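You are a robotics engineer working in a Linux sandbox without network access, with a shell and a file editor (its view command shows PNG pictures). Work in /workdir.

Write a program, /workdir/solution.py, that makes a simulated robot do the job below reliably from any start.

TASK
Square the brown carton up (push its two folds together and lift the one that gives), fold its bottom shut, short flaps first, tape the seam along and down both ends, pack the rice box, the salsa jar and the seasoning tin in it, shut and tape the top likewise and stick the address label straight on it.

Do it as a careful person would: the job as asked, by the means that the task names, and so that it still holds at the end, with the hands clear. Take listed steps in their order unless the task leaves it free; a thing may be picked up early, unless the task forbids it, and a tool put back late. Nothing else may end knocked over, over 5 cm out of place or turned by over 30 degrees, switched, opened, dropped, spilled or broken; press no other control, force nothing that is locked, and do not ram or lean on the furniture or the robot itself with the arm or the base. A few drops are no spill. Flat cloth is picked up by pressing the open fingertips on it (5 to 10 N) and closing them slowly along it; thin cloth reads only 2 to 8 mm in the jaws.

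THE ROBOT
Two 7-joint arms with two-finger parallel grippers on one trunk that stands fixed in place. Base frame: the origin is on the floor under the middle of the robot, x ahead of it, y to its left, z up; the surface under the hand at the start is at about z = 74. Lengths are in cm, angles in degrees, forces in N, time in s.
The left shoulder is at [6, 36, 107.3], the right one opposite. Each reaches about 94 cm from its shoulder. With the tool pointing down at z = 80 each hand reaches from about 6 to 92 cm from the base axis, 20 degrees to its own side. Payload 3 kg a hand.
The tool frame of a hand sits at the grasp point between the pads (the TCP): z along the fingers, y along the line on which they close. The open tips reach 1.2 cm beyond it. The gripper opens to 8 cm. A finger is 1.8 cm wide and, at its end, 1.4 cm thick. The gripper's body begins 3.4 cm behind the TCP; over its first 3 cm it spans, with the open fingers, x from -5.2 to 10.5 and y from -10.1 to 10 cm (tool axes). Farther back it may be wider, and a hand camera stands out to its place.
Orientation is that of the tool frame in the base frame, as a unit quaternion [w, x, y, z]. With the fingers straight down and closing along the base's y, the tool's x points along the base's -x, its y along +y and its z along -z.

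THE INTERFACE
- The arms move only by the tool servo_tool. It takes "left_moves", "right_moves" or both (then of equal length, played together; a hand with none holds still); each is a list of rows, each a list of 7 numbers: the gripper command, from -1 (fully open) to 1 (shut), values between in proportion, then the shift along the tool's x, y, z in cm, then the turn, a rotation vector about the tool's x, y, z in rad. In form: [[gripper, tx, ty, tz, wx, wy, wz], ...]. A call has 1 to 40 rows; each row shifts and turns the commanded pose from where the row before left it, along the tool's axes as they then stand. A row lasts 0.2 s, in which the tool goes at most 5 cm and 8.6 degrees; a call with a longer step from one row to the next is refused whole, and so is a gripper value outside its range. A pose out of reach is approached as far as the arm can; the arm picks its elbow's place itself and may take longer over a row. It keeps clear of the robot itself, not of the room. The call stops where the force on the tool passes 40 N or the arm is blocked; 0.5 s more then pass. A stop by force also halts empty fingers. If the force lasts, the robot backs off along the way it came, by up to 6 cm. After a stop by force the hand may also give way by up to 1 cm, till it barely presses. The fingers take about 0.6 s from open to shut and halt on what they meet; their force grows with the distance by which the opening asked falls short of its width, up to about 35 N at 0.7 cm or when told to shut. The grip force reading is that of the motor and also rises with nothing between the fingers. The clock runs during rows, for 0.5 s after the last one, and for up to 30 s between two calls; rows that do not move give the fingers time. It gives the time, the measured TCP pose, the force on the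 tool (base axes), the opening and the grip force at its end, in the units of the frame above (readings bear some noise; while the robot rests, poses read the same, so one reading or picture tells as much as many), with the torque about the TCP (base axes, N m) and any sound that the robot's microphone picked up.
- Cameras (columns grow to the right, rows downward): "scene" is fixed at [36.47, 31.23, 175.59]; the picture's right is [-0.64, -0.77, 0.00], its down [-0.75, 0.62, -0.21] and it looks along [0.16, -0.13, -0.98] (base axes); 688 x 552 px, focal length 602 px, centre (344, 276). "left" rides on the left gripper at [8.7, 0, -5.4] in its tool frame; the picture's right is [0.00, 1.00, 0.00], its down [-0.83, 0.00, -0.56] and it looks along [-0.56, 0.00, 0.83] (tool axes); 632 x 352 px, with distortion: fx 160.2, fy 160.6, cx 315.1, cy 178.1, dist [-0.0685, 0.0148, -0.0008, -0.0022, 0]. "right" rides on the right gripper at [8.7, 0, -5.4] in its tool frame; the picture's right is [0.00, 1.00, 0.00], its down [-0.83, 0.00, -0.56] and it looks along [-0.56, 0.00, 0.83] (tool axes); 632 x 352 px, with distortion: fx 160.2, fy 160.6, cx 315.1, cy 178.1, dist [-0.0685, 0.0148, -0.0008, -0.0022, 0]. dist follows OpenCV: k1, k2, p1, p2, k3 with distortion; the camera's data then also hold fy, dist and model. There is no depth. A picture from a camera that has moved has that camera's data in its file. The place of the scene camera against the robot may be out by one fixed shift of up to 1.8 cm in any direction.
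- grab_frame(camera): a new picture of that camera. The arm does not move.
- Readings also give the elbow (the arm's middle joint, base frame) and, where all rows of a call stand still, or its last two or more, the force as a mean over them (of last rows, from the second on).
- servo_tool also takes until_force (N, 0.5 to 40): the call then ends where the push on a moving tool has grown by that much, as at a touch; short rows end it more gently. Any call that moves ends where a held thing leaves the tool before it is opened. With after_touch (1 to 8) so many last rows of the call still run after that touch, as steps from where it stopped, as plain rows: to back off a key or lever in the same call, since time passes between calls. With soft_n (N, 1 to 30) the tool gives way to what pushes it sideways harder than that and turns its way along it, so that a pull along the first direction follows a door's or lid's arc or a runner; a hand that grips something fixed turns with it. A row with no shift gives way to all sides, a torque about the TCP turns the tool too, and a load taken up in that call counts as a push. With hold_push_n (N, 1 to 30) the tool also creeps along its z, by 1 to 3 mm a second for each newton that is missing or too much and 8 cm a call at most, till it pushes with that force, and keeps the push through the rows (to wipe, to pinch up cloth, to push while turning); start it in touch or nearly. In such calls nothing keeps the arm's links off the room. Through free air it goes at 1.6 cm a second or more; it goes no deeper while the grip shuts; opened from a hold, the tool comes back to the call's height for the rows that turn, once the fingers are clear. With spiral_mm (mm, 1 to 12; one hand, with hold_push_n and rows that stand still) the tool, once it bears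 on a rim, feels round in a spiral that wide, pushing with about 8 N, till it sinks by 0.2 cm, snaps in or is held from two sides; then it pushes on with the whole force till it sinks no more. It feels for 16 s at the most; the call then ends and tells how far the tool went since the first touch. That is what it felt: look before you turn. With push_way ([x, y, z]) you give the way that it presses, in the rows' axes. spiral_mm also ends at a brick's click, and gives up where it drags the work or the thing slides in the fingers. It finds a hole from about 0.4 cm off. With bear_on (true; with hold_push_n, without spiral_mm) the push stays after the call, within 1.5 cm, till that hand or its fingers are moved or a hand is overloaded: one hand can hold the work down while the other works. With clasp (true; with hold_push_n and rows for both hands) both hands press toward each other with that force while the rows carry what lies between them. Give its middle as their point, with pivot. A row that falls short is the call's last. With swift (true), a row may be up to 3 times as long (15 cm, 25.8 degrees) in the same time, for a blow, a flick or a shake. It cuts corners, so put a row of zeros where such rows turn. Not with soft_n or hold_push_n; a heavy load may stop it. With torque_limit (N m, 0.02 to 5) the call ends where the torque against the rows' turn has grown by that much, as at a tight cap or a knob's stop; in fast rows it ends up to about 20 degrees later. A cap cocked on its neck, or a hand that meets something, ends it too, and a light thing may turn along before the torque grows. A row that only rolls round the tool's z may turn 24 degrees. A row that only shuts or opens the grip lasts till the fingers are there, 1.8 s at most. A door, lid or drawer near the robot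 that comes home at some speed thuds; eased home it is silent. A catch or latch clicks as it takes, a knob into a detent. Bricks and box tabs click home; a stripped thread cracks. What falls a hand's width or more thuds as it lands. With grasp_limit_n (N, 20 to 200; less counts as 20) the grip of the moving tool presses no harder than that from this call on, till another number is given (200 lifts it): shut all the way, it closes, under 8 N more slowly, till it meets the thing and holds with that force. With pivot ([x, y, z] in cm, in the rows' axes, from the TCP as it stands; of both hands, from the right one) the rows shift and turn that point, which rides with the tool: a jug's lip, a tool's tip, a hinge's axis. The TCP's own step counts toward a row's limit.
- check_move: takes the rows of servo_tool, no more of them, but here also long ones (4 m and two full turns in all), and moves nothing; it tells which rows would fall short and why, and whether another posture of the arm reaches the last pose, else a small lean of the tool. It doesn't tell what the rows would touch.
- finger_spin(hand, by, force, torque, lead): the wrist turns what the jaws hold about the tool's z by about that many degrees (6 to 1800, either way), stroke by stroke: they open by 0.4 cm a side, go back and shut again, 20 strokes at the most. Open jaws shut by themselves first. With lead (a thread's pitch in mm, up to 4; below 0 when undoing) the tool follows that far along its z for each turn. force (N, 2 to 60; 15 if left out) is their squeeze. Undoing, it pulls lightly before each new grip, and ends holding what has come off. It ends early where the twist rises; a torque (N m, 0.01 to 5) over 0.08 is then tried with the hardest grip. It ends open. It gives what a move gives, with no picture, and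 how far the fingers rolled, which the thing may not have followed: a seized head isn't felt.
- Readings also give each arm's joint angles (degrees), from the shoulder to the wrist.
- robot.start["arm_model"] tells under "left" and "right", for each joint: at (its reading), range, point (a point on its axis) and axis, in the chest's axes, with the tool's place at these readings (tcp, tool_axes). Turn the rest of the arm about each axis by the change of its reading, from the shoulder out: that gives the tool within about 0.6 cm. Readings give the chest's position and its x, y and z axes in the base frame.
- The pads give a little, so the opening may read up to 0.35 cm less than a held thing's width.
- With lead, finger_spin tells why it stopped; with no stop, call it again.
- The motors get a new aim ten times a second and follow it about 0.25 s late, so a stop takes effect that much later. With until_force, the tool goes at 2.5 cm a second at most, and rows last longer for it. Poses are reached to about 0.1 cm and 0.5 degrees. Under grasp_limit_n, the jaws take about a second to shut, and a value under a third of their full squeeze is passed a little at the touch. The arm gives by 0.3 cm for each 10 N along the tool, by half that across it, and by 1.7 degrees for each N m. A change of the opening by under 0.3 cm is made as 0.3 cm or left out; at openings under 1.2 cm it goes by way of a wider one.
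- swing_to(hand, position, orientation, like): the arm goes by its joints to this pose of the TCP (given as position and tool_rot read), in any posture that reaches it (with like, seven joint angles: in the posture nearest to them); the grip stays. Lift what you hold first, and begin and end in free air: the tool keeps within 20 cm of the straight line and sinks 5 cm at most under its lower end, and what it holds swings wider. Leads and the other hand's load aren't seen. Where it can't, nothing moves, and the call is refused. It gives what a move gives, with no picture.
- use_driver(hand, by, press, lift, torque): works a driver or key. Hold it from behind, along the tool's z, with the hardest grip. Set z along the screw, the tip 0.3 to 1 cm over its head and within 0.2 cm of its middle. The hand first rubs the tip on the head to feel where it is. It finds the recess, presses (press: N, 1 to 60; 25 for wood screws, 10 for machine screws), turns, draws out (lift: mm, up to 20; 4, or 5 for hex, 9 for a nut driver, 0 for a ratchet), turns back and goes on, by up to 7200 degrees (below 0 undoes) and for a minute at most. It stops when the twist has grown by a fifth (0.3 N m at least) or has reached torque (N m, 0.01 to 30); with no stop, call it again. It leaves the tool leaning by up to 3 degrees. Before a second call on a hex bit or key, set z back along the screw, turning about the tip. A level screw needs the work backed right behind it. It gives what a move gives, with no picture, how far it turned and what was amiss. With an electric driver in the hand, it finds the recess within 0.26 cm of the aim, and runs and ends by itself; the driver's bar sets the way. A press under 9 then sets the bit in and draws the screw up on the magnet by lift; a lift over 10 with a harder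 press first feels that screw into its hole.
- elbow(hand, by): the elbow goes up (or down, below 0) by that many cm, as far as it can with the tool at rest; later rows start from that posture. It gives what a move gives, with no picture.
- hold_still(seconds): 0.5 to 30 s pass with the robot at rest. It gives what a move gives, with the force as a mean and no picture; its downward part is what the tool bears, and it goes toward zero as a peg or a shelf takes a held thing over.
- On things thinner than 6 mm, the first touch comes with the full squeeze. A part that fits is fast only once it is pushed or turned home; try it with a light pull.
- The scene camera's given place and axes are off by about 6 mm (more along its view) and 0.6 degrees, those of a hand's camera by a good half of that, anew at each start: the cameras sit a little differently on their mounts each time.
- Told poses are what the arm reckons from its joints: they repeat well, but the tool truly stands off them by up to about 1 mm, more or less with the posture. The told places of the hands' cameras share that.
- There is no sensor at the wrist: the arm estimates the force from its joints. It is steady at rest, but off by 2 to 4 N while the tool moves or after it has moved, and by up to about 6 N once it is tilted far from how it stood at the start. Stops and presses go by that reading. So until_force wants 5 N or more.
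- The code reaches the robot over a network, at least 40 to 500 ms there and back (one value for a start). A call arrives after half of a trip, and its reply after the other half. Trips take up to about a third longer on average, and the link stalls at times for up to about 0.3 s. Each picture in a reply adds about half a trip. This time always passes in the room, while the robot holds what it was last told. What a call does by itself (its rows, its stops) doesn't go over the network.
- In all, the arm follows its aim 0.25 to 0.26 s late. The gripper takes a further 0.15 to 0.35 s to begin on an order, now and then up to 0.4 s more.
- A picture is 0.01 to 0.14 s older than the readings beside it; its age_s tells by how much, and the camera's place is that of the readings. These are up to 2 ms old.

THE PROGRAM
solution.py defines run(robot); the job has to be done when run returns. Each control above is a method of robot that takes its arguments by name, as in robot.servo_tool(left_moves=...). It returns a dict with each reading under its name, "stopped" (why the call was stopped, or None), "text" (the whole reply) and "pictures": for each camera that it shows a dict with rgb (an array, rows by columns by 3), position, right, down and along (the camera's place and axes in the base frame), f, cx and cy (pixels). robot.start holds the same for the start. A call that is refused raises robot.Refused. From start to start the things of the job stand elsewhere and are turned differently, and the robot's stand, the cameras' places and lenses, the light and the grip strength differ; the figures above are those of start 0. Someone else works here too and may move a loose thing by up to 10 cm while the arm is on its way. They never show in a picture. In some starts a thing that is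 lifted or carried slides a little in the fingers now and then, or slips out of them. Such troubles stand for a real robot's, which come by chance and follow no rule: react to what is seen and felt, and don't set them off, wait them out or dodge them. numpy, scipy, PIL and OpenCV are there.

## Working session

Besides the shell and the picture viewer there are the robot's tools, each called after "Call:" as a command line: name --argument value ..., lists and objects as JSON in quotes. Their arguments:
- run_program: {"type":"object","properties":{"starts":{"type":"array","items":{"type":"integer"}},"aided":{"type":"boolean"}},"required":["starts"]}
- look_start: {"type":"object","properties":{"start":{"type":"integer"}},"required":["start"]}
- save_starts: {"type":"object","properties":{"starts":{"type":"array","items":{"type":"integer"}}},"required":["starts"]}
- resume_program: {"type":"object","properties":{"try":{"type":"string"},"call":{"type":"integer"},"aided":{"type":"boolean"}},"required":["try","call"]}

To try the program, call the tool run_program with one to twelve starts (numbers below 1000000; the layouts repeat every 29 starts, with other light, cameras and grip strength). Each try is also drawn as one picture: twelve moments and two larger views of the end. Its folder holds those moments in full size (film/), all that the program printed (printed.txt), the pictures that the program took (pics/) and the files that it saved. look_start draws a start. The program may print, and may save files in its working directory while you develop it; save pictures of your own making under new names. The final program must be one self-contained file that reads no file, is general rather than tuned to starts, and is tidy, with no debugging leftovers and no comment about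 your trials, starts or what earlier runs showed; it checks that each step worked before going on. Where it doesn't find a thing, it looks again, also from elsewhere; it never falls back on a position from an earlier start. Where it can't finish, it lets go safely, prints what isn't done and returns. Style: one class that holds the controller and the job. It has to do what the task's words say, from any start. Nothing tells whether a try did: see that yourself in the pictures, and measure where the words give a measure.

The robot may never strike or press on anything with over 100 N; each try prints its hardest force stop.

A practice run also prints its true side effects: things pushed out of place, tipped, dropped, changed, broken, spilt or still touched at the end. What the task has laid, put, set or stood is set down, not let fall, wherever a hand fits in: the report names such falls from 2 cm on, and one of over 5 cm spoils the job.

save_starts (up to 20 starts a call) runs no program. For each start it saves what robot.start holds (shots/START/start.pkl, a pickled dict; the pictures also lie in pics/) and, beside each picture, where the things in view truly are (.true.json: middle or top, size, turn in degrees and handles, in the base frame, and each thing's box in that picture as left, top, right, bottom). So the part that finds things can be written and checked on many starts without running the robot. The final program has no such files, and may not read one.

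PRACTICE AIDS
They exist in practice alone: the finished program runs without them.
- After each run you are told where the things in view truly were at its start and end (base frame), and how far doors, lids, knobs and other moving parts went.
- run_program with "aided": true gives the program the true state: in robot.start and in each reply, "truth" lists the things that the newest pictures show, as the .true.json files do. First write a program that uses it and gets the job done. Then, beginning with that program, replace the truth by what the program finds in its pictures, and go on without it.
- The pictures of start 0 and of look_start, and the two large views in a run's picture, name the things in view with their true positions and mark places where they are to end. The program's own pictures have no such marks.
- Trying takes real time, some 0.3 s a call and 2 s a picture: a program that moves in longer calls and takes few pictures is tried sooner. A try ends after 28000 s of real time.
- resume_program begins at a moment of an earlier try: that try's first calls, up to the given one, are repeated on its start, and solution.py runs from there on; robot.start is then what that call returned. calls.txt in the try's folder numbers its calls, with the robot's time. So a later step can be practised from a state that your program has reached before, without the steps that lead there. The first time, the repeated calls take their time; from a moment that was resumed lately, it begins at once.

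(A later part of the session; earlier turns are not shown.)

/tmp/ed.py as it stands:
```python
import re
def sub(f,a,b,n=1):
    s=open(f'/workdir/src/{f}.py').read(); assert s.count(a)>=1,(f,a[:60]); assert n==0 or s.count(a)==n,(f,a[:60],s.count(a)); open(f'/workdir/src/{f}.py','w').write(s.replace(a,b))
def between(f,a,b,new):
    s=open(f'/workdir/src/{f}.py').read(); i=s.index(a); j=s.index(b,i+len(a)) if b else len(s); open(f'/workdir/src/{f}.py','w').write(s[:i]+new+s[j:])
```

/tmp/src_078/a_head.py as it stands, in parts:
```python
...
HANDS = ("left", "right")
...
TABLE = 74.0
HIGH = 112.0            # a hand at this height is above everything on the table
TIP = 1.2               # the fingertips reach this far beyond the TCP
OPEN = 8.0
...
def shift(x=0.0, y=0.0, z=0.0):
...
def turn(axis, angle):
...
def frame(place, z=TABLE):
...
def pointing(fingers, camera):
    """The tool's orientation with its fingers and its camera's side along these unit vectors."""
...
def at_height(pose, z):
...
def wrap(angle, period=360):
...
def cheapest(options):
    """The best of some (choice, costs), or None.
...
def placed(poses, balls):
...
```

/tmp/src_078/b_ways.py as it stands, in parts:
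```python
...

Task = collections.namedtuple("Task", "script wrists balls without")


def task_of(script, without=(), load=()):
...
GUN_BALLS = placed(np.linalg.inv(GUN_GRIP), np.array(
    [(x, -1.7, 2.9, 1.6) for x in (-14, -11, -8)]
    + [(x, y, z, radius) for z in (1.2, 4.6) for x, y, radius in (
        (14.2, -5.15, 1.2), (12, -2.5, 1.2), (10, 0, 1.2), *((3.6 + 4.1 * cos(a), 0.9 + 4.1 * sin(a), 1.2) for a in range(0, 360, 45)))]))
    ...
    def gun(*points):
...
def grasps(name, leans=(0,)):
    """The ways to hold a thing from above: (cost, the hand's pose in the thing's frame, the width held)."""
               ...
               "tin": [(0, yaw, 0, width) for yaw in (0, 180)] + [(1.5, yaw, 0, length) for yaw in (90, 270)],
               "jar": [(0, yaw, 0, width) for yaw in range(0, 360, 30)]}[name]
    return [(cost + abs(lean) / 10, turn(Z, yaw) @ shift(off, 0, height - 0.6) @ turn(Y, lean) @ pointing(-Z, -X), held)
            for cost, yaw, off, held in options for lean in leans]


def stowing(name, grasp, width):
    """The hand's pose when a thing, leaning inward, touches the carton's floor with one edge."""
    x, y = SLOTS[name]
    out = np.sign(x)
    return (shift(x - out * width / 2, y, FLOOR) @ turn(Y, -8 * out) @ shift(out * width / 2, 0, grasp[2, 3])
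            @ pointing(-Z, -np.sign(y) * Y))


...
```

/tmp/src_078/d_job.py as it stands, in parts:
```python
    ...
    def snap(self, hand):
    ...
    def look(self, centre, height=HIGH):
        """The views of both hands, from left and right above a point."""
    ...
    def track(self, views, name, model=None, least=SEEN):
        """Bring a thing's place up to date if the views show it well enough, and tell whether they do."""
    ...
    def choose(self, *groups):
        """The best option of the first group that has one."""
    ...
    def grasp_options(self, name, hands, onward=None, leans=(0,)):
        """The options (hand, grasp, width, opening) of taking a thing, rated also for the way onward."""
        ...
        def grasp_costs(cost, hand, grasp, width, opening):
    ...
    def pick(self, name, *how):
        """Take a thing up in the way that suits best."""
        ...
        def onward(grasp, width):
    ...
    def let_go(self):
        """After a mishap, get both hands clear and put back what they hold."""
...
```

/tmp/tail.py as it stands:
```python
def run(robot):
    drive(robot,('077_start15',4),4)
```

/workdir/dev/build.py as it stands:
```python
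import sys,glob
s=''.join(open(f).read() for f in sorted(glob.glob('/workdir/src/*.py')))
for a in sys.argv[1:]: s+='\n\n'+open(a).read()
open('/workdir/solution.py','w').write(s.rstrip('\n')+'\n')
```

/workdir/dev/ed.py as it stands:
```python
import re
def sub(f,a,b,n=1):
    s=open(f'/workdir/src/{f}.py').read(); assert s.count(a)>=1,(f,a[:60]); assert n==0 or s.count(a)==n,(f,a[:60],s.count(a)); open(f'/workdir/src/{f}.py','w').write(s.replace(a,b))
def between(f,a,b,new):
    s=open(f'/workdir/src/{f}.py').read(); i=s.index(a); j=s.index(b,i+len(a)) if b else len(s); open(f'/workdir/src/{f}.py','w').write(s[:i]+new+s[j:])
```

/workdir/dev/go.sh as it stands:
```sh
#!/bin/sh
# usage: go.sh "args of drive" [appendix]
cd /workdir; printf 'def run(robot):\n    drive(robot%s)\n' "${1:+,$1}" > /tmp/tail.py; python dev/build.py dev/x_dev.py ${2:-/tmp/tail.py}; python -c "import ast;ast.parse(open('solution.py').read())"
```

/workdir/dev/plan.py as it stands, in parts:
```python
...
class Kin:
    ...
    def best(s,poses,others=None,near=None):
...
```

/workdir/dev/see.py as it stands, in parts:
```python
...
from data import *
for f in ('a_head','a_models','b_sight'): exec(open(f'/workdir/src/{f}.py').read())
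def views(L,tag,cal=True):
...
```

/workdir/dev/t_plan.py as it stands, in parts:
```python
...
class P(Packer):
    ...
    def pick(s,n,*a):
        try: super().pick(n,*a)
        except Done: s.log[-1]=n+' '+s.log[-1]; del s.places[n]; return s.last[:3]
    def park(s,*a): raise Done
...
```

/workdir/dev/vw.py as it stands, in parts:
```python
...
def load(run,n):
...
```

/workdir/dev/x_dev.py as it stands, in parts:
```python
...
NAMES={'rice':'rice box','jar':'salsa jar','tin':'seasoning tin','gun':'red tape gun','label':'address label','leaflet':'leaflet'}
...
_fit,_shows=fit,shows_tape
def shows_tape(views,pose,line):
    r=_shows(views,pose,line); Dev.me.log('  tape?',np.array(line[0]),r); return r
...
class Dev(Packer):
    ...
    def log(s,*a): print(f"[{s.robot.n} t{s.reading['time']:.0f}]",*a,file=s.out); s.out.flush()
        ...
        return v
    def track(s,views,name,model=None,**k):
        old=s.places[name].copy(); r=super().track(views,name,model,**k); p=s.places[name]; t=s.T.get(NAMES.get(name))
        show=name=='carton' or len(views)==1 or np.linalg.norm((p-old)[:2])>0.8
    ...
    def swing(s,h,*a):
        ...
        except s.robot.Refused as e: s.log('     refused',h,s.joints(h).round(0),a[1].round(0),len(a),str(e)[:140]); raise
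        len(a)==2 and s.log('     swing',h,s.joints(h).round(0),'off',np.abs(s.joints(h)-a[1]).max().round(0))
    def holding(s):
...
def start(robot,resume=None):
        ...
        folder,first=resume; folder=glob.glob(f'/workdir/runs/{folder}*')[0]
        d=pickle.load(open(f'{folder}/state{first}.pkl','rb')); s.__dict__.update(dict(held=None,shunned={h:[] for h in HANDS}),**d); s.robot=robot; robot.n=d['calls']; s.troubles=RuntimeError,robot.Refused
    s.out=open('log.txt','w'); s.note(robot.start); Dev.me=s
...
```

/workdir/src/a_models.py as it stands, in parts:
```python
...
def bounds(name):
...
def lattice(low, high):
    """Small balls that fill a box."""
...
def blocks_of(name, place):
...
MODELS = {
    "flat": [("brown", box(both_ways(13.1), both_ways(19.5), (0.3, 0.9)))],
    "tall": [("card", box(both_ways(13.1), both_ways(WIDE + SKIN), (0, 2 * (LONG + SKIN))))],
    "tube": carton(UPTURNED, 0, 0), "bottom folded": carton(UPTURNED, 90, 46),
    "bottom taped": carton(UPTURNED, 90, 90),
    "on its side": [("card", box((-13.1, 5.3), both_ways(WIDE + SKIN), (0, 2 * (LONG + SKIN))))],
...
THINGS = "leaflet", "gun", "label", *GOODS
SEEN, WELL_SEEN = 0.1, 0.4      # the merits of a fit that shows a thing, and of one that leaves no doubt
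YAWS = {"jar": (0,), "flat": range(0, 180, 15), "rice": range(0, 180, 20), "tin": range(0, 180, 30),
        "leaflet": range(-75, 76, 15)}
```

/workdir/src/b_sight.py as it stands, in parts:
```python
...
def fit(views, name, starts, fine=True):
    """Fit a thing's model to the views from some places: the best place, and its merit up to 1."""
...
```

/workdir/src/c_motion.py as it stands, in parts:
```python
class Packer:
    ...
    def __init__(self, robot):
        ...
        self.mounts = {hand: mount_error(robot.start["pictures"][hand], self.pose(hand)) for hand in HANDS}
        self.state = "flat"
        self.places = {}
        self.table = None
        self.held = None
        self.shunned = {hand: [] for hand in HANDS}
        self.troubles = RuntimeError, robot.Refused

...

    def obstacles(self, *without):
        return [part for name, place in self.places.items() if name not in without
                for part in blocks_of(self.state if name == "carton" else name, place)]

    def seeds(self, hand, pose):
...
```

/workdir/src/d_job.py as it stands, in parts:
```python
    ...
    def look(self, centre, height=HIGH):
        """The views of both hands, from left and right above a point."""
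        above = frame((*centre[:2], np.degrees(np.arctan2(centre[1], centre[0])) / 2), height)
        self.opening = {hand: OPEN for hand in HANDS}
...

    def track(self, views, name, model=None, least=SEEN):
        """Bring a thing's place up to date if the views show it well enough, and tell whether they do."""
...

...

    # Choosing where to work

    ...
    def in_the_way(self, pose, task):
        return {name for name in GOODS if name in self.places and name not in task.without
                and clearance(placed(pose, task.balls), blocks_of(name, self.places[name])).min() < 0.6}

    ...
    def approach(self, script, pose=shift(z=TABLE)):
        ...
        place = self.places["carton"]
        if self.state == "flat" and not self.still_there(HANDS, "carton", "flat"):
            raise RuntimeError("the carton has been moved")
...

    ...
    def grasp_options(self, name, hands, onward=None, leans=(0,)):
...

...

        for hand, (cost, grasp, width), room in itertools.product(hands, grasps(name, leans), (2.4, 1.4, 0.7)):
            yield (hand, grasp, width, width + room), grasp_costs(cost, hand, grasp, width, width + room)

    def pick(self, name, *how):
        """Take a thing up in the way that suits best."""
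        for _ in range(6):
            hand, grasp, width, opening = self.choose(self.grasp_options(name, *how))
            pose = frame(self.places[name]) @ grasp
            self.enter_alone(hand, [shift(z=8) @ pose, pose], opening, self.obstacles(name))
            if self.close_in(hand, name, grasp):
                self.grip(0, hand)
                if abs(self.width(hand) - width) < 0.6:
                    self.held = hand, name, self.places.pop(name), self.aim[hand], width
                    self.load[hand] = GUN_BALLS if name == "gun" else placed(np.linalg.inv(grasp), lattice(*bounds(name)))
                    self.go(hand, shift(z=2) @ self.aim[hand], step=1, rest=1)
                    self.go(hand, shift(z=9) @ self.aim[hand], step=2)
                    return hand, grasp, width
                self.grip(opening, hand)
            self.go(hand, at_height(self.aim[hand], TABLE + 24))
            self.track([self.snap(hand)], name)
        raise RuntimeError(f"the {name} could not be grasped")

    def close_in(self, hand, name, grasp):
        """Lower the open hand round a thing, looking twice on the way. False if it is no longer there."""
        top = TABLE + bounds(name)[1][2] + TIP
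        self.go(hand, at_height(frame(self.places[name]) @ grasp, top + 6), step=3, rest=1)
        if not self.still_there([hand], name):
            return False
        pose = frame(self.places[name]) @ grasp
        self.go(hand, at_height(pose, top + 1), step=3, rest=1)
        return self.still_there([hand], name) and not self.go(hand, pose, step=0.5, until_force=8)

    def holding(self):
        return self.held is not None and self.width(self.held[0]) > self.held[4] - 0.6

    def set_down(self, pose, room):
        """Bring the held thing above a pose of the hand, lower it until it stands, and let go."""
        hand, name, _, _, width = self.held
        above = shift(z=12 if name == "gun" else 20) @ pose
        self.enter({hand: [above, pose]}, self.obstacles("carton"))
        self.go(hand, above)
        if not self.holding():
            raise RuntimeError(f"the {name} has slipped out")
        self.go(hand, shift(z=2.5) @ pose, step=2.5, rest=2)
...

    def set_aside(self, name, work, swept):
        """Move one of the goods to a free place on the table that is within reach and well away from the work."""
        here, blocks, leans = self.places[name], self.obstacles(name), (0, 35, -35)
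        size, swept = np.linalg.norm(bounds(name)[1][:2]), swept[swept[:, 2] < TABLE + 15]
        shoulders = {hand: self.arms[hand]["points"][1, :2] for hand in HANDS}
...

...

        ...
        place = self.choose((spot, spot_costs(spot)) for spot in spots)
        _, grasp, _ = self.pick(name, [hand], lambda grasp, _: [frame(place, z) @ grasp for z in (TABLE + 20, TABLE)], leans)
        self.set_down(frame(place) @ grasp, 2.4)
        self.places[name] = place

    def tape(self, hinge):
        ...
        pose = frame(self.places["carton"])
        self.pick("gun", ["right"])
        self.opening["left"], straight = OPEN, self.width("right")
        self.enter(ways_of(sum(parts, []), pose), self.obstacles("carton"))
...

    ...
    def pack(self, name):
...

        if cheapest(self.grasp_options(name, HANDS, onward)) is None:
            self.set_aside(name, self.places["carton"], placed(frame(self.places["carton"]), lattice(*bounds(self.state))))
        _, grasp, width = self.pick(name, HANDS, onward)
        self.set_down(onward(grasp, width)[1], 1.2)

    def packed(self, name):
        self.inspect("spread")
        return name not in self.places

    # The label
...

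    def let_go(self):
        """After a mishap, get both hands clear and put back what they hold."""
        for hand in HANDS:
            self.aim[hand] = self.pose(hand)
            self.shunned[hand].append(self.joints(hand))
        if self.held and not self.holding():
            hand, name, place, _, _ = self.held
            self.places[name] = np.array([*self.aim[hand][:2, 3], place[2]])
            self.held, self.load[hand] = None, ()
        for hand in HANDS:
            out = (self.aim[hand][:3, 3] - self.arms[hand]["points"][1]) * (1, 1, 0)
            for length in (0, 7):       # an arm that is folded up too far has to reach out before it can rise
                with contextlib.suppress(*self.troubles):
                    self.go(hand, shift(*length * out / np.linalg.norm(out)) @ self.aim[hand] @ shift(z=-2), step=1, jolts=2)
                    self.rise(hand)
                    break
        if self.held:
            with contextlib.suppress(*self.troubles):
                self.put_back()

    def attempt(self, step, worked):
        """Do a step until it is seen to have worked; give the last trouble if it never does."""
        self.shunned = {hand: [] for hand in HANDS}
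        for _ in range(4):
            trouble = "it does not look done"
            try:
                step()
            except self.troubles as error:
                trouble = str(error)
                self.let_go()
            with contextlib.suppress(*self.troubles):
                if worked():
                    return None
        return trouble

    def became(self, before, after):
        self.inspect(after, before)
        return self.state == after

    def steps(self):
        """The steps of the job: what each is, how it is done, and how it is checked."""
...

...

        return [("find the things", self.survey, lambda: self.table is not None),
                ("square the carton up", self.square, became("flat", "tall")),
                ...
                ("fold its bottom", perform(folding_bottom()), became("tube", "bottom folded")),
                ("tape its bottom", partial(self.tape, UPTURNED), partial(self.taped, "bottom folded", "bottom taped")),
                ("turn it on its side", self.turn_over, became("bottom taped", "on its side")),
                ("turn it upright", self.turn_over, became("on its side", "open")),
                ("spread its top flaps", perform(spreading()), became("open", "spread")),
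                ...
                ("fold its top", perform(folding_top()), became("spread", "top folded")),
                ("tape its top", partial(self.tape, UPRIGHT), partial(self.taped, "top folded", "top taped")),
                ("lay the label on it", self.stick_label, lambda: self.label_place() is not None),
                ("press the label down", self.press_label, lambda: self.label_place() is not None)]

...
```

```bash
cd /workdir && dev/py - <<'EOF'
from ed import *
sub('a_models','''YAWS = {"jar": (0,), "flat": range(0, 180, 15), "rice": range(0, 180, 20), "tin": range(0, 180, 30),
        "leaflet": range(-75, 76, 15)}
''','''YAWS = {"jar": (0,), "flat": range(0, 180, 15), "rice": range(0, 180, 20), "tin": range(0, 180, 30),
        "leaflet": range(-75, 76, 15)}
GLANCES = np.array([(0, 0), (-5, 22), (-5, -22), (10, 0)])      # where else to look from
''')
sub('c_motion','''        self.state = "flat"
        self.places = {}
        self.table = None
        self.held = None
''','''        self.state = "flat"     # the model that the carton now has
        self.places = {}        # of the things that stand on the table
        self.fallen = {}        # the models of goods that have fallen over
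        self.table = None
        self.held = None
        self.home = None        # where the gun belongs
        self.filled = 0         # the area that the packed goods show
''')
sub('c_motion','''    def obstacles(self, *without):
        return [part for name, place in self.places.items() if name not in without
                for part in blocks_of(self.state if name == "carton" else name, place)]
''','''    def model(self, name):
        return self.state if name == "carton" else self.fallen.get(name, name)

    def obstacles(self, *without):
        return [part for name, place in self.places.items() if name not in without
                for part in blocks_of(self.model(name), place)]
''')
sub('d_job','''        above = frame((*centre[:2], np.degrees''','''        centre = centre[:2] * min(1, 70 / np.linalg.norm(centre[:2]))
        above = frame((*centre, np.degrees''')
between('d_job','    def track(','    # Choosing where','''    def track(self, views, name, least=SEEN):
        """Bring a thing's place up to date if the views show it well enough, and tell whether they do."""
        model, old = self.model(name), self.places[name]
        place, merit = fit(views, model, [old])
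        if merit < WELL_SEEN:
            found = search(views, model, old, 22, self.obstacles(name))
            if found[1] > max(merit + 0.1, (SEEN + WELL_SEEN) / 2):
                place, merit = found
        if merit > least:
            period = 360 if model in ("gun", "label", "leaflet", "jar lying") else 180
            self.places[name] = np.array([*place[:2], old[2] + wrap(place[2] - old[2], period)])
        return merit > least

    def still_there(self, hands, name):
        """Look at a thing from where the hands are, and tell whether it is where it was."""
        before = self.places[name]
        seen = self.track([self.snap(hand) for hand in hands], name)
        return seen and np.linalg.norm((self.places[name] - before) * (1, 1, 0.05 * (self.model(name) != "jar"))) < 1.5

    def survey(self):
        """Find all the things, looking from further places until each is seen well."""
        views, merits = [], {}
        for offset in (GLANCES[0], *GLANCES):
            centre = self.places.get("carton", (55, 5))[:2] + offset
            views = views[-2:] + self.look(centre)
            for name in ("carton", *THINGS) if "carton" in self.places else ("carton",):
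                if merits.get(name, 0) < WELL_SEEN:
                    place, merit = search(views, self.model(name), centre, 62, self.obstacles(name))
                    if merit > merits.get(name, SEEN):
                        self.places[name], merits[name] = place, merit
            if len(merits) > len(THINGS) and min(merits.values()) > (SEEN + WELL_SEEN) / 2:
                break
        missing = [name for name in ("carton", *THINGS) if name not in merits and name != "leaflet"]
        if missing:
            raise RuntimeError("not found: " + ", ".join(missing))
        views = self.look(self.places["carton"])
        self.track(views, "carton")
        self.places["carton"][2] = wrap(self.places["carton"][2] + flat_turn(views, self.places["carton"]))
        self.table = table_of(views, {self.model(name): place for name, place in self.places.items()})

    def find(self, name):
        """Look all over the table for a thing that has got lost, and may have fallen over."""
        for offset in GLANCES:
            centre = self.places["carton"][:2] + offset
            views, blocks = self.look(centre, HIGH + 4), self.obstacles(name)
            found = {model: search(views, model, centre, 62, blocks) for model in MODELS if model.startswith(name)}
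            model = max(found, key=lambda each: found[each][1])
            if found[model][1] > WELL_SEEN:
                self.places[name], self.fallen[name] = found[model][0], model
                return
        raise RuntimeError(f"the {name} is lost")

    def inspect(self, *states):
        """Look at the carton, and take the one of these states that it shows best."""
        height = max(HIGH, TABLE + 18 + max(bounds(state)[1][2] for state in states))
        for offset in GLANCES:
            views = self.look(self.places["carton"][:2] + offset, height)
            self.state = max(states, key=lambda state: fit(views, state, [self.places["carton"]])[1])
            if self.track(views, "carton"):
                for name in THINGS[1:]:
                    if name in self.places:
                        self.track(views, name, WELL_SEEN)
                return views
        raise RuntimeError("the carton is not as it should be")

''')
sub('d_job','blocks_of(name, self.places[name])).min() < 0.6}','blocks_of(self.model(name), self.places[name])).min() < 0.6}')
sub('d_job','''self.still_there(HANDS, "carton", "flat")''','''self.still_there(HANDS, "carton")''')
sub('d_job','grasps(name, leans), (2.4, 1.4, 0.7)):\n            yield (hand, grasp, width, width + room), grasp_costs(cost, hand, grasp, width, width + room)',
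 'grasps(self.model(name), leans), (2.4, 1.4, 0.7)):\n            option = hand, grasp, width, min(width + room, OPEN)\n            yield option, grasp_costs(cost, *option)')
between('d_job','    def pick(','    def set_aside','''    def pick(self, name, *how):
        """Take a thing up in the way that suits best."""
        for _ in range(6):
            hand, grasp, width, opening = self.choose(self.grasp_options(name, *how))
            pose = frame(self.places[name]) @ grasp
            self.enter_alone(hand, [shift(z=8) @ pose, pose], opening, self.obstacles(name))
            if self.close_in(hand, name, grasp):
                self.grip(0, hand)
                if abs(self.width(hand) - width) < 0.6:
                    self.held = Held(hand, name, self.places.pop(name), grasp, width)
                    self.load[hand] = GUN_BALLS if name == "gun" else placed(np.linalg.inv(grasp), lattice(*bounds(self.model(name))))
                    self.go(hand, shift(z=2) @ self.aim[hand], step=1, rest=1)
                    self.go(hand, shift(z=9) @ self.aim[hand], step=2)
                    return self.held
                self.grip(opening, hand)
            self.go(hand, at_height(self.aim[hand], TABLE + 24))
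            if not self.track([self.snap(hand)], name, (SEEN + WELL_SEEN) / 2):
                self.find(name)
        raise RuntimeError(f"the {name} could not be grasped")

    def close_in(self, hand, name, grasp):
        """Lower the open hand round a thing, looking twice on the way. False if it is no longer there."""
        top = TABLE + bounds(self.model(name))[1][2] + TIP
        self.go(hand, at_height(frame(self.places[name]) @ grasp, top + 6), step=3, rest=1)
        if not self.still_there([hand], name):
            return False
        pose = frame(self.places[name]) @ grasp
        self.go(hand, at_height(pose, top + 1), step=3, rest=1)
        return self.still_there([hand], name) and not self.go(hand, pose, step=0.5, until_force=8)

    def holding(self):
        return self.width(self.held.hand) > self.held.width - 0.6

    def set_down(self, pose, room):
        """Bring the held thing above a pose of the hand, lower it until it stands, and let go."""
        hand, name, _, _, width = self.held
        above = shift(z=12 if name == "gun" else 20) @ pose
        self.enter({hand: [above, pose]}, self.obstacles("carton"))
        self.go(hand, above)
        if not self.holding():
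            raise RuntimeError(f"the {name} has slipped out")
        self.go(hand, shift(z=2.5) @ pose, step=2.5, rest=2)
        if self.go(hand, shift(z=-0.4) @ pose, step=0.3, until_force=7):
            self.go(hand, shift(z=0.15) @ self.aim[hand])
        self.grip(width + room, hand)
        self.held, self.load[hand] = None, ()
        self.go(hand, self.aim[hand] @ shift(z=-3), step=1)
        self.go(hand, shift(z=12) @ self.aim[hand])

    def put_back(self):
        name, place = self.held.name, self.home if self.held.name == "gun" else self.held.place
        self.set_down(frame(place) @ self.held.grasp, 2.4)
        self.places[name] = place

    def take_gun(self):
        """Pick up the gun. It belongs where it lay first, or where someone else has since moved it."""
        before = self.places["gun"]
        place = self.pick("gun", ["right"]).place
        if self.home is None or np.linalg.norm((place - before)[:2]) > 3:
            self.home = place

    def gun_is_home(self):
        off = self.places["gun"] - self.home
        return np.hypot(*off[:2]) < 3 and abs(wrap(off[2])) < 18

    def return_gun(self):
        if not self.gun_is_home():
            self.take_gun()
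            self.put_back()
            self.inspect(self.state)

''')
sub('d_job','np.linalg.norm(bounds(name)[1][:2])','np.linalg.norm(bounds(self.model(name))[1][:2])')
sub('d_job','''        _, grasp, _ = self.pick(name, [hand], lambda grasp, _: [frame(place, z) @ grasp for z in (TABLE + 20, TABLE)], leans)
        self.set_down(frame(place) @ grasp, 2.4)
''','''        held = self.pick(name, [hand], lambda grasp, _: [frame(place, z) @ grasp for z in (TABLE + 20, TABLE)], leans)
        self.set_down(frame(place) @ held.grasp, 2.4)
''')
sub('d_job','''        self.pick("gun", ["right"])
        self.opening["left"]''','''        self.take_gun()
        self.opening["left"]''')
sub('d_job','''        if cheapest(self.grasp_options(name, HANDS, onward)) is None:''','''        if name not in self.places:
            self.find(name)
        if cheapest(self.grasp_options(name, HANDS, onward)) is None:''')
sub('d_job','''        _, grasp, width = self.pick(name, HANDS, onward)
        self.set_down(onward(grasp, width)[1], 1.2)
''','''        held = self.pick(name, HANDS, onward)
        self.set_down(onward(held.grasp, held.width)[1], 1.2)
''')
sub('d_job','''        self.inspect("spread")
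        return name not in self.places
''','''        area = filling(self.inspect("spread"), frame(self.places["carton"]))
        if name in self.places or area < self.filled + 11:
            return False
        self.filled = area
        return True
''')
between('d_job','    def let_go(','    def became','''    def let_go(self):
        """After a mishap, get both hands clear, and put back what they hold or find what they have lost."""
        held = self.held
        if held and not self.holding():
            self.held, self.load[held.hand] = None, ()
        for hand in HANDS:
            self.aim[hand] = self.pose(hand)
            self.shunned[hand].append(self.joints(hand))
        for hand in HANDS:
            out = (self.aim[hand][:3, 3] - self.arms[hand]["points"][1]) * (1, 1, 0)
            for length in (0, 7):       # an arm that is folded up too far has to reach out before it can rise
                with contextlib.suppress(*self.troubles):
                    self.go(hand, shift(*length * out / np.linalg.norm(out)) @ self.aim[hand] @ shift(z=-2), step=1, jolts=2)
                    self.rise(hand)
                    break
        for _ in range(3):
            with contextlib.suppress(*self.troubles):
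                if self.held and self.holding():
                    self.put_back()
        if held and not (self.held and self.holding()) and held.name not in self.places:
            self.held, self.load[held.hand] = None, ()
            with contextlib.suppress(*self.troubles):
                self.find(held.name)

    def attempt(self, step, worked):
        """Do a step until it is seen to have worked; give the last trouble if it never does."""
        self.shunned = {hand: [] for hand in HANDS}
        for _ in range(6):
            trouble = self.failure(step)
            for _ in range(3):
                outcome = []
                unseen = self.failure(lambda: outcome.append(worked()))
                if outcome:
                    break
            if not outcome or outcome[0]:
                return unseen
        return trouble or "it does not look done"

    def failure(self, action):
        """Do something; if it goes wrong, let go and tell why."""
        try:
            action()
        except self.troubles as error:
            self.let_go()
            return str(error)

''')
sub('d_job','''        return [("find the things"''','''        return_gun = "put the tape gun back", self.return_gun, self.gun_is_home
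        return [("find the things"''')
sub('d_job','''"bottom folded", "bottom taped")),
''','''"bottom folded", "bottom taped")),
                return_gun,
''')
sub('d_job','''"top folded", "top taped")),
''','''"top folded", "top taped")),
                return_gun,
''')
sub('b_ways','''Task = collections.namedtuple("Task", "script wrists balls without")
''','''Task = collections.namedtuple("Task", "script wrists balls without")
Held = collections.namedtuple("Held", "hand name place grasp width")
''')
sub('b_ways','''               "jar": [(0, yaw, 0, width) for yaw in range(0, 360, 30)]}[name]
    return [(cost + abs(lean) / 10, turn(Z, yaw) @ shift(off, 0, height - 0.6) @ turn(Y, lean) @ pointing(-Z, -X), held)
''','''               "jar": [(0, yaw, 0, width) for yaw in range(0, 360, 30)]}
    options = options.get(name, [(0, yaw, 1.8 if length > 8 else -0.6, width) for yaw in (0, 180)])
    height -= 2.2 if name == "jar lying" else 0.6
    return [(cost + abs(lean) / 10, turn(Z, yaw) @ shift(off, 0, height) @ turn(Y, lean) @ pointing(-Z, -X), held)
''')
sub('b_ways','''    """The hand's pose when a thing, leaning inward, touches the carton's floor with one edge."""''','''    """The hand's pose when a thing, leaning inward, touches the carton's floor, or the hand fits no deeper."""''')
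sub('b_ways','shift(out * width / 2, 0, grasp[2, 3])','shift(out * width / 2, 0, max(grasp[2, 3], 6.3))')
EOF
grep -n "^def task_of" -B8 src/b_ways.py | head -20
```

```text
32-    return {hand: [pose @ each for each in itertools.accumulate(way, lambda a, b: a if b is None else b)]
33-            for hand, way in zip(HANDS, zip(*(pair for _, pairs in script for pair in pairs)))}
34-
35-
36-Task = collections.namedtuple("Task", "script wrists balls without")
37-Held = collections.namedtuple("Held", "hand name place grasp width")
38-
39-
40:def task_of(script, without=(), load=()):
```

```bash
cd /workdir && dev/py - <<'EOF'
from ed import *
between('d_job','    def let_go(','    def became','''    def get_clear(self, hand):
        self.aim[hand] = self.pose(hand)
        self.shunned[hand].append(self.joints(hand))
        out = (self.aim[hand][:3, 3] - self.arms[hand]["points"][1]) * (1, 1, 0)
        for length in (0, 7):       # an arm that is folded up too far has to reach out before it can rise
            with contextlib.suppress(*self.troubles):
                self.go(hand, shift(*length * out / np.linalg.norm(out)) @ self.aim[hand] @ shift(z=-2), step=1, jolts=2)
                return self.rise(hand)

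    def let_go(self):
        """After a mishap, get both hands clear, and put back what they hold or find what they have lost."""
        for _ in range(4):
            for hand in HANDS:
                self.get_clear(hand)
            with contextlib.suppress(*self.troubles):
                if self.held and self.holding():
                    return self.put_back()
                lost, self.held, self.load = self.held, None, {hand: () for hand in HANDS}
                return lost and self.find(lost.name)

    def attempt(self, step, worked):
        """Do a step until it is seen to have worked; give the last trouble if it never does."""
        self.shunned = {hand: [] for hand in HANDS}
        for _ in range(6):
            trouble = "it does not look done"
            for action in (step, worked, worked, worked):
                try:
                    done = action()
                except self.troubles as error:
                    done, trouble = None, str(error)
                    self.let_go()
                if self.held or (action is worked and done is not None):
                    break
            if done or done is None:
                break
        return None if done else trouble

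''')
sub('d_job','''        if name not in self.places:
            self.find(name)
        if cheapest''','''        self.find(name)
        if cheapest''')
sub('d_job','''        if name in self.places or area < self.filled + 11:
            return False
        self.filled = area
''','''        if area < self.filled + 11:
            return False
        self.filled = area
        self.places.pop(name, None)
''')
between('d_job','    def find(','    def inspect','''    def find(self, name):
        """A thing's place. If it has got lost, look all over the table, also for it lying."""
        for offset in GLANCES:
            if name not in self.places:
                centre = self.places["carton"][:2] + offset
                views, blocks = self.look(centre, HIGH + 4), self.obstacles()
                found = {model: search(views, model, centre, 62, blocks) for model in MODELS if model.startswith(name)}
                model = max(found, key=lambda each: found[each][1])
                if found[model][1] > WELL_SEEN:
                    self.places[name], self.fallen[name] = found[model][0], model
        if name not in self.places:
            raise RuntimeError(f"the {name} is lost")
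        return self.places[name]

''')
sub('d_job','''(SEEN + WELL_SEEN) / 2):
                self.find(name)''','''(SEEN + WELL_SEEN) / 2):
                del self.places[name]
                self.find(name)''')
sub('d_job','''        before = self.places["gun"]
''','''        before = self.find("gun")
''')
sub('d_job','''off = self.places["gun"] - self.home''','''off = self.find("gun") - self.home''')
EOF
python - <<'EOF'
import re
s=open('/workdir/dev/x_dev.py').read()
s=s.replace('''    def track(s,views,name,model=None,**k):
        old=s.places[name].copy(); r=super().track(views,name,model,**k);''','''    def find(s,name):
        lost=name not in s.places; p=super().find(name); t=s.T.get(NAMES[name])
        if lost: s.log('  FOUND',s.model(name),p,t and (t['centre'],t['yaw'],t.get('tilt')))
        return p
    def track(s,views,name,*k):
        old=s.places[name].copy(); r=super().track(views,name,*k); model=s.model(name);''')
s=s.replace("len(a)==2 and s.log('     swing'","s.log('     swing'")
s=s.replace("dict(held=None,shunned","dict(held=None,fallen={},home=None,filled=0,shunned")
s=s.replace("def shows_tape(views","_filling=filling\ndef filling(*a):\n    r=_filling(*a); Dev.me.log('  filling',round(r)); return r\ndef shows_tape(views")
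open('/workdir/dev/x_dev.py','w').write(s)
s=open('/workdir/dev/t_plan.py').read()
s=s.replace("del s.places[n]; return s.last[:3]","return Held(s.last[0],n,s.places.pop(n),*s.last[1:3])")
open('/workdir/dev/t_plan.py','w').write(s)
EOF
time dev/py dev/t_plan.py | cut -c1-330
```

```text
0 [46 16  0] [46 16 0] (1 0 0 0) | [52 16 6] (1,) (0 0 0 0 2 0 0) 17s | [52 16 6] (2,) (0 0 0 0 1 0 0 1) 6s | [54 16 6] (3,) (0 0 0 1 1 0 0 1) 8s | rice l | jar r | tin l
1 [50 20 80] [48 24 6] (0, 0, 0) (2 3 1 1 0 0) 29s | l | ->[ 50 62 131] | rice l | [54 16 6] (1,) (0 0 0 0 1 0 0) 5s | [54 16 6] (2,) (0 0 0 0 1 0 0 1) 5s | [54 16 6] (3,) (0 0 0 1 1 0 0 1) 7s | rice l | jar l | tin l
2 [68 11 10] [68 11 10] (7 1 0 0) | [60 14 0] (1,) (2 0 0 0 1 0 0) 4s | [60 14 0] (2,) (1 0 0 0 1 0 1 0) 4s | [60 14 0] (3,) (1 0 0 0 1 0 1 0) 5s | rice l | jar r | tin l
3 [72 16  0] [72 16 0] (7 0 0 1) | [62 14 0] (1,) (6 0 0 0 1 0 1) 3s | [62 14 0] (2,) (4 0 0 1 1 0 0 0) 4s | [62 14 0] (3,) (4 0 0 0 1 0 0 0) 4s | rice l | jar r | tin l
4 [57 12 80] [60 8 0] (0, 0, 0) (3 3 1 3 0 0) 30s | r | ->[ 42 -36 -104] | jar r | [58 12 0] (1,) (0 0 0 0 2 0 0) 7s | [54 12 12] (2,) (1 1 0 0 1 0 0 1) 8s | [52 14 12] (3,) (1 0 1 1 1 0 0 1) 7s | rice l | jar r | tin l
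5 [56 11  0] [56 11 0] (1 3 0 0) | l | ->[ 48 48 177] | rice l | [54 16 6] (1,) (0 0 0 0 1 0 0) 10s | [54 16 6] (2,) (0 0 0 0 1 0 0 1) 5s | [54 16 6] (3,) (0 0 0 1 1 0 0 1) 6s | rice l | jar r | tin l1.4
6 [61 16 79] [56 14 12] (0, 0, 0.5) (2 1 0 1 0 0) 17s | [56 14 6] (1,) (0 0 0 0 1 0 0) 9s | [58 10 6] (2,) (1 0 0 1 0 0 1 0) 6s | [58 10 6] (3,) (1 0 0 0 0 0 1 0) 5s | rice l | jar r | tin l
7 [66 11  0] [66 11 0] (1 0 0 0) | [60 14 0] (1,) (2 0 0 0 1 0 0) 3s | [60 14 0] (2,) (1 0 0 0 1 0 1 1) 4s | [60 14 0] (3,) (1 0 0 1 1 0 1 1) 4s | rice l | jar r | tin l
8 [42 12  0] [42 14 12] (0, 0, 0) (1 1 0 0 0 1) 16s | [56 14 6] (1,) (1 1 0 0 1 0 0) 18s | [52 14 6] (2,) (0 1 1 0 1 0 0 1) 8s | [52 14 6] (3,) (0 1 1 1 1 0 0 1) 10s | rice l | jar r | tin l
9 [46 12 -6] [46 12 -6] (1 2 0 0) | [52 16 6] (1,) (1 3 0 0 2 0 0) 27s | l | ->[62 56 91] | tin l | [52 16 6] (2,) (0 0 0 0 1 0 0 0) 6s | [52 16 6] (3,) (0 0 0 0 1 0 0 0) 7s | rice l | jar r | tin l
10 [43 20 -7] [43 20 -7] (0 4 0 0) | r | ->[ 38 -22 -113] | jar r | [52 16 6] (1,) (1 0 0 0 2 0 0) 14s | [50 18 12] (2,) (1 0 0 0 1 0 0 1) 5s | [50 18 12] (3,) (0 0 0 1 1 0 0 1) 5s | rice l | jar r | tin l
11 [52 11  0] [52 11 0] (1 0 0 0) | [54 16 6] (1,) (0 0 0 0 1 0 0) 12s | [54 16 6] (2,) (0 0 0 0 1 0 0 1) 5s | [54 16 6] (3,) (0 0 0 1 1 0 0 1) 7s | rice l | jar r | tin l
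12 [64 24 96] [58 18 6] (0, 7, 0) (2 3 0 2 0 0) 13s | r | ->[ 48 -28 -58] | jar r | [54 16 6] (1,) (0 0 0 0 1 0 0) 6s | [54 16 6] (2,) (0 0 0 0 1 0 0 0) 4s | [54 16 6] (3,) (0 0 0 0 1 0 0 0) 5s | rice l | jar r | tin l
13 [61 16 13] [61 16 13] (3 4 0 0) | l | ->[ 48 58 -101] | tin l | [52 16 6] (1,) (1 0 0 0 2 0 0) 8s | [52 16 6] (2,) (0 0 0 0 2 0 0 1) 5s | [54 16 6] (3,) (0 0 0 1 1 0 0 1) 6s | rice l | jar r | tin l
14 [45 10 -6] [45 10 -6] (1 0 0 0) | [50 18 12] (1,) (1 3 1 0 1 0 0) 36s | l | ->[66 62 -1] | rice l | [48 18 12] (2,) (1 4 1 0 2 0 0 1) 11s | [48 18 18] (3,) (1 1 0 1 1 1 0 1) 8s | rice l | jar r | tin l
15 [ 62 -29 -26] [ 58 -26 -12] (180, 0, 0) (5 0 0 1 0 0) 7s | [ 58 -24 12] (1,) (7 0 0 0 1 1 0) 3s | [ 58 -26 6] (2,) (6 0 0 0 1 1 1 0) 5s | [ 58 -26 6] (3,) (6 0 0 0 1 1 1 0) 5s | rL | ->[ 38 -80 -152] | rice rL | rice r | jar r | tin r
16 [50 13 19] [50 13 19] (0 10 0 0) | r | ->[ 38 -34 -68] | jar r | l | ->[68 56 87] | rice l | [52 16 6] (1,) (0 0 0 0 2 0 0) 8s | [52 16 6] (2,) (0 0 0 0 2 0 0 1) 6s | [54 16 6] (3,) (0 0 0 1 1 0 0 1) 8s | rice l | jar r | tin l
17 [49 20 10] [49 20 10] (0 5 0 0) | l | ->[ 42 60 166] | tin l | [52 16 6] (1,) (0 0 0 0 2 0 0) 12s | [52 16 6] (2,) (0 0 0 0 1 0 0 1) 6s | [54 16 6] (3,) (0 0 0 1 1 0 0 1) 8s | rice l | jar r | tin l
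18 [64 18 77] [58 10 0] (0, 0, 0) (3 3 0 2 0 0) 23s | r | ->[ 52 -36 13] | jar r | [58 12 0] (1,) (0 0 0 0 2 0 0) 4s | [58 10 0] (2,) (0 0 0 0 1 0 2 1) 6s | [58 8 0] (3,) (0 0 0 1 1 0 2 1) 7s | rice l | jar r | tin l
19 [61  8 26] [61 8 26] (14 3 2 0) | r | ->[ 56 -38 -83] | jar r | [54 16 6] (1,) (1 0 0 0 1 0 0) 8s | [56 10 0] (2,) (0 0 0 0 2 0 2 0) 6s | [56 10 0] (3,) (0 0 0 0 2 0 2 0) 6s | rice l | jar r | tin l
20 [ 60  14 -20] [ 60 14 -20] (7 4 0 0) | l0.7 | ->[ 54 60 177] | rice l0.7 | [54 16 6] (1,) (1 0 0 0 1 0 0) 13s | [54 16 6] (2,) (0 0 0 0 1 0 0 0) 6s | [54 16 6] (3,) (0 0 0 0 1 0 0 0) 6s | rice l | jar r | tin l
21 [51 26 19] [51 26 19] (0 4 0 0) | l | ->[48 62 57] | rice l | [48 22 12] (1,) (1 0 0 0 2 0 0) 7s | [50 16 6] (2,) (0 3 0 0 2 0 0 0) 9s | r | ->[ 42 -26 -120] | jar r | [50 16 6] (3,) (0 0 0 0 2 0 0 0) 7s | rice l | jar r | tin l
22 [56 11  0] [56 11 0] (1 0 0 0) | [54 16 6] (1,) (0 0 0 0 1 0 0) 8s | [54 16 6] (2,) (0 0 0 0 1 0 0 0) 5s | [54 16 6] (3,) (0 0 0 0 1 0 0 0) 5s | rice l | jar r | tin l
23 [60 12 -3] [60 12 -3] (1 7 0 0) | r | ->[ 52 -32 -101] | jar r | l | ->[68 52 45] | rice l | [58 12 0] (1,) (0 0 1 0 2 0 0) 5s | [58 14 0] (2,) (0 0 0 0 1 0 2 1) 7s | [58 16 0] (3,) (0 0 0 1 1 0 0 1) 6s | rice l | jar r | tin l
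24 [43 15 -6] [43 15 -6] (1 6 0 0) | r | ->[ 38 -28 -84] | jar r | l1.4 | ->[68 50 17] | tin l1.4 | [52 16 6] (1,) (1 0 0 0 2 0 0) 16s | [50 18 12] (2,) (1 0 0 0 1 0 0 1) 7s | [50 16 12] (3,) (1 0 0 1 1 0 0 1) 7s | rice l1.4 | jar r | tin l
25 [56 11  0] [56 11 0] (1 0 0 0) | [54 16 6] (1,) (0 0 0 0 1 0 0) 8s | [54 14 6] (2,) (0 0 0 0 1 0 0 0) 5s | [54 14 6] (3,) (0 0 0 0 1 0 0 0) 5s | rice l | jar r | tin l
26 [61 17 -6] [61 17 -6] (1 9 0 0) | l | ->[ 64 62 -136] | tin l | [60 16 0] (1,) (1 1 4 0 2 0 0) 23s | [56 16 0] (2,) (0 0 0 0 2 0 1 1) 7s | [54 18 6] (3,) (0 0 0 1 1 0 0 1) 8s | rice l | jar r | tin l
27 [ 71  19 -27] [64 14 0] (90, 7, 0) (2 3 2 1 0 0) 13s | r | ->[ 56 -26 -30] | jar r | [60 14 0] (1,) (1 0 0 0 1 0 0) 3s | [60 14 0] (2,) (1 0 0 0 1 0 1 0) 4s | [60 14 0] (3,) (1 0 0 0 1 0 1 0) 4s | rice l | jar r | tin l
28 [52 16  0] [52 16 0] (1 0 0 0) | [52 16 6] (1,) (0 0 0 0 2 0 0) 13s | [52 16 6] (2,) (0 0 0 0 2 0 0 1) 6s | [52 16 6] (3,) (0 0 0 1 2 0 0 1) 7s | rice l | jar r | tin l0.7
real	7m33.702s
user	14m34.363s
sys	0m0.938s
```

```bash
cd /workdir
dev/go.sh ""
```

```text
(no output)
```

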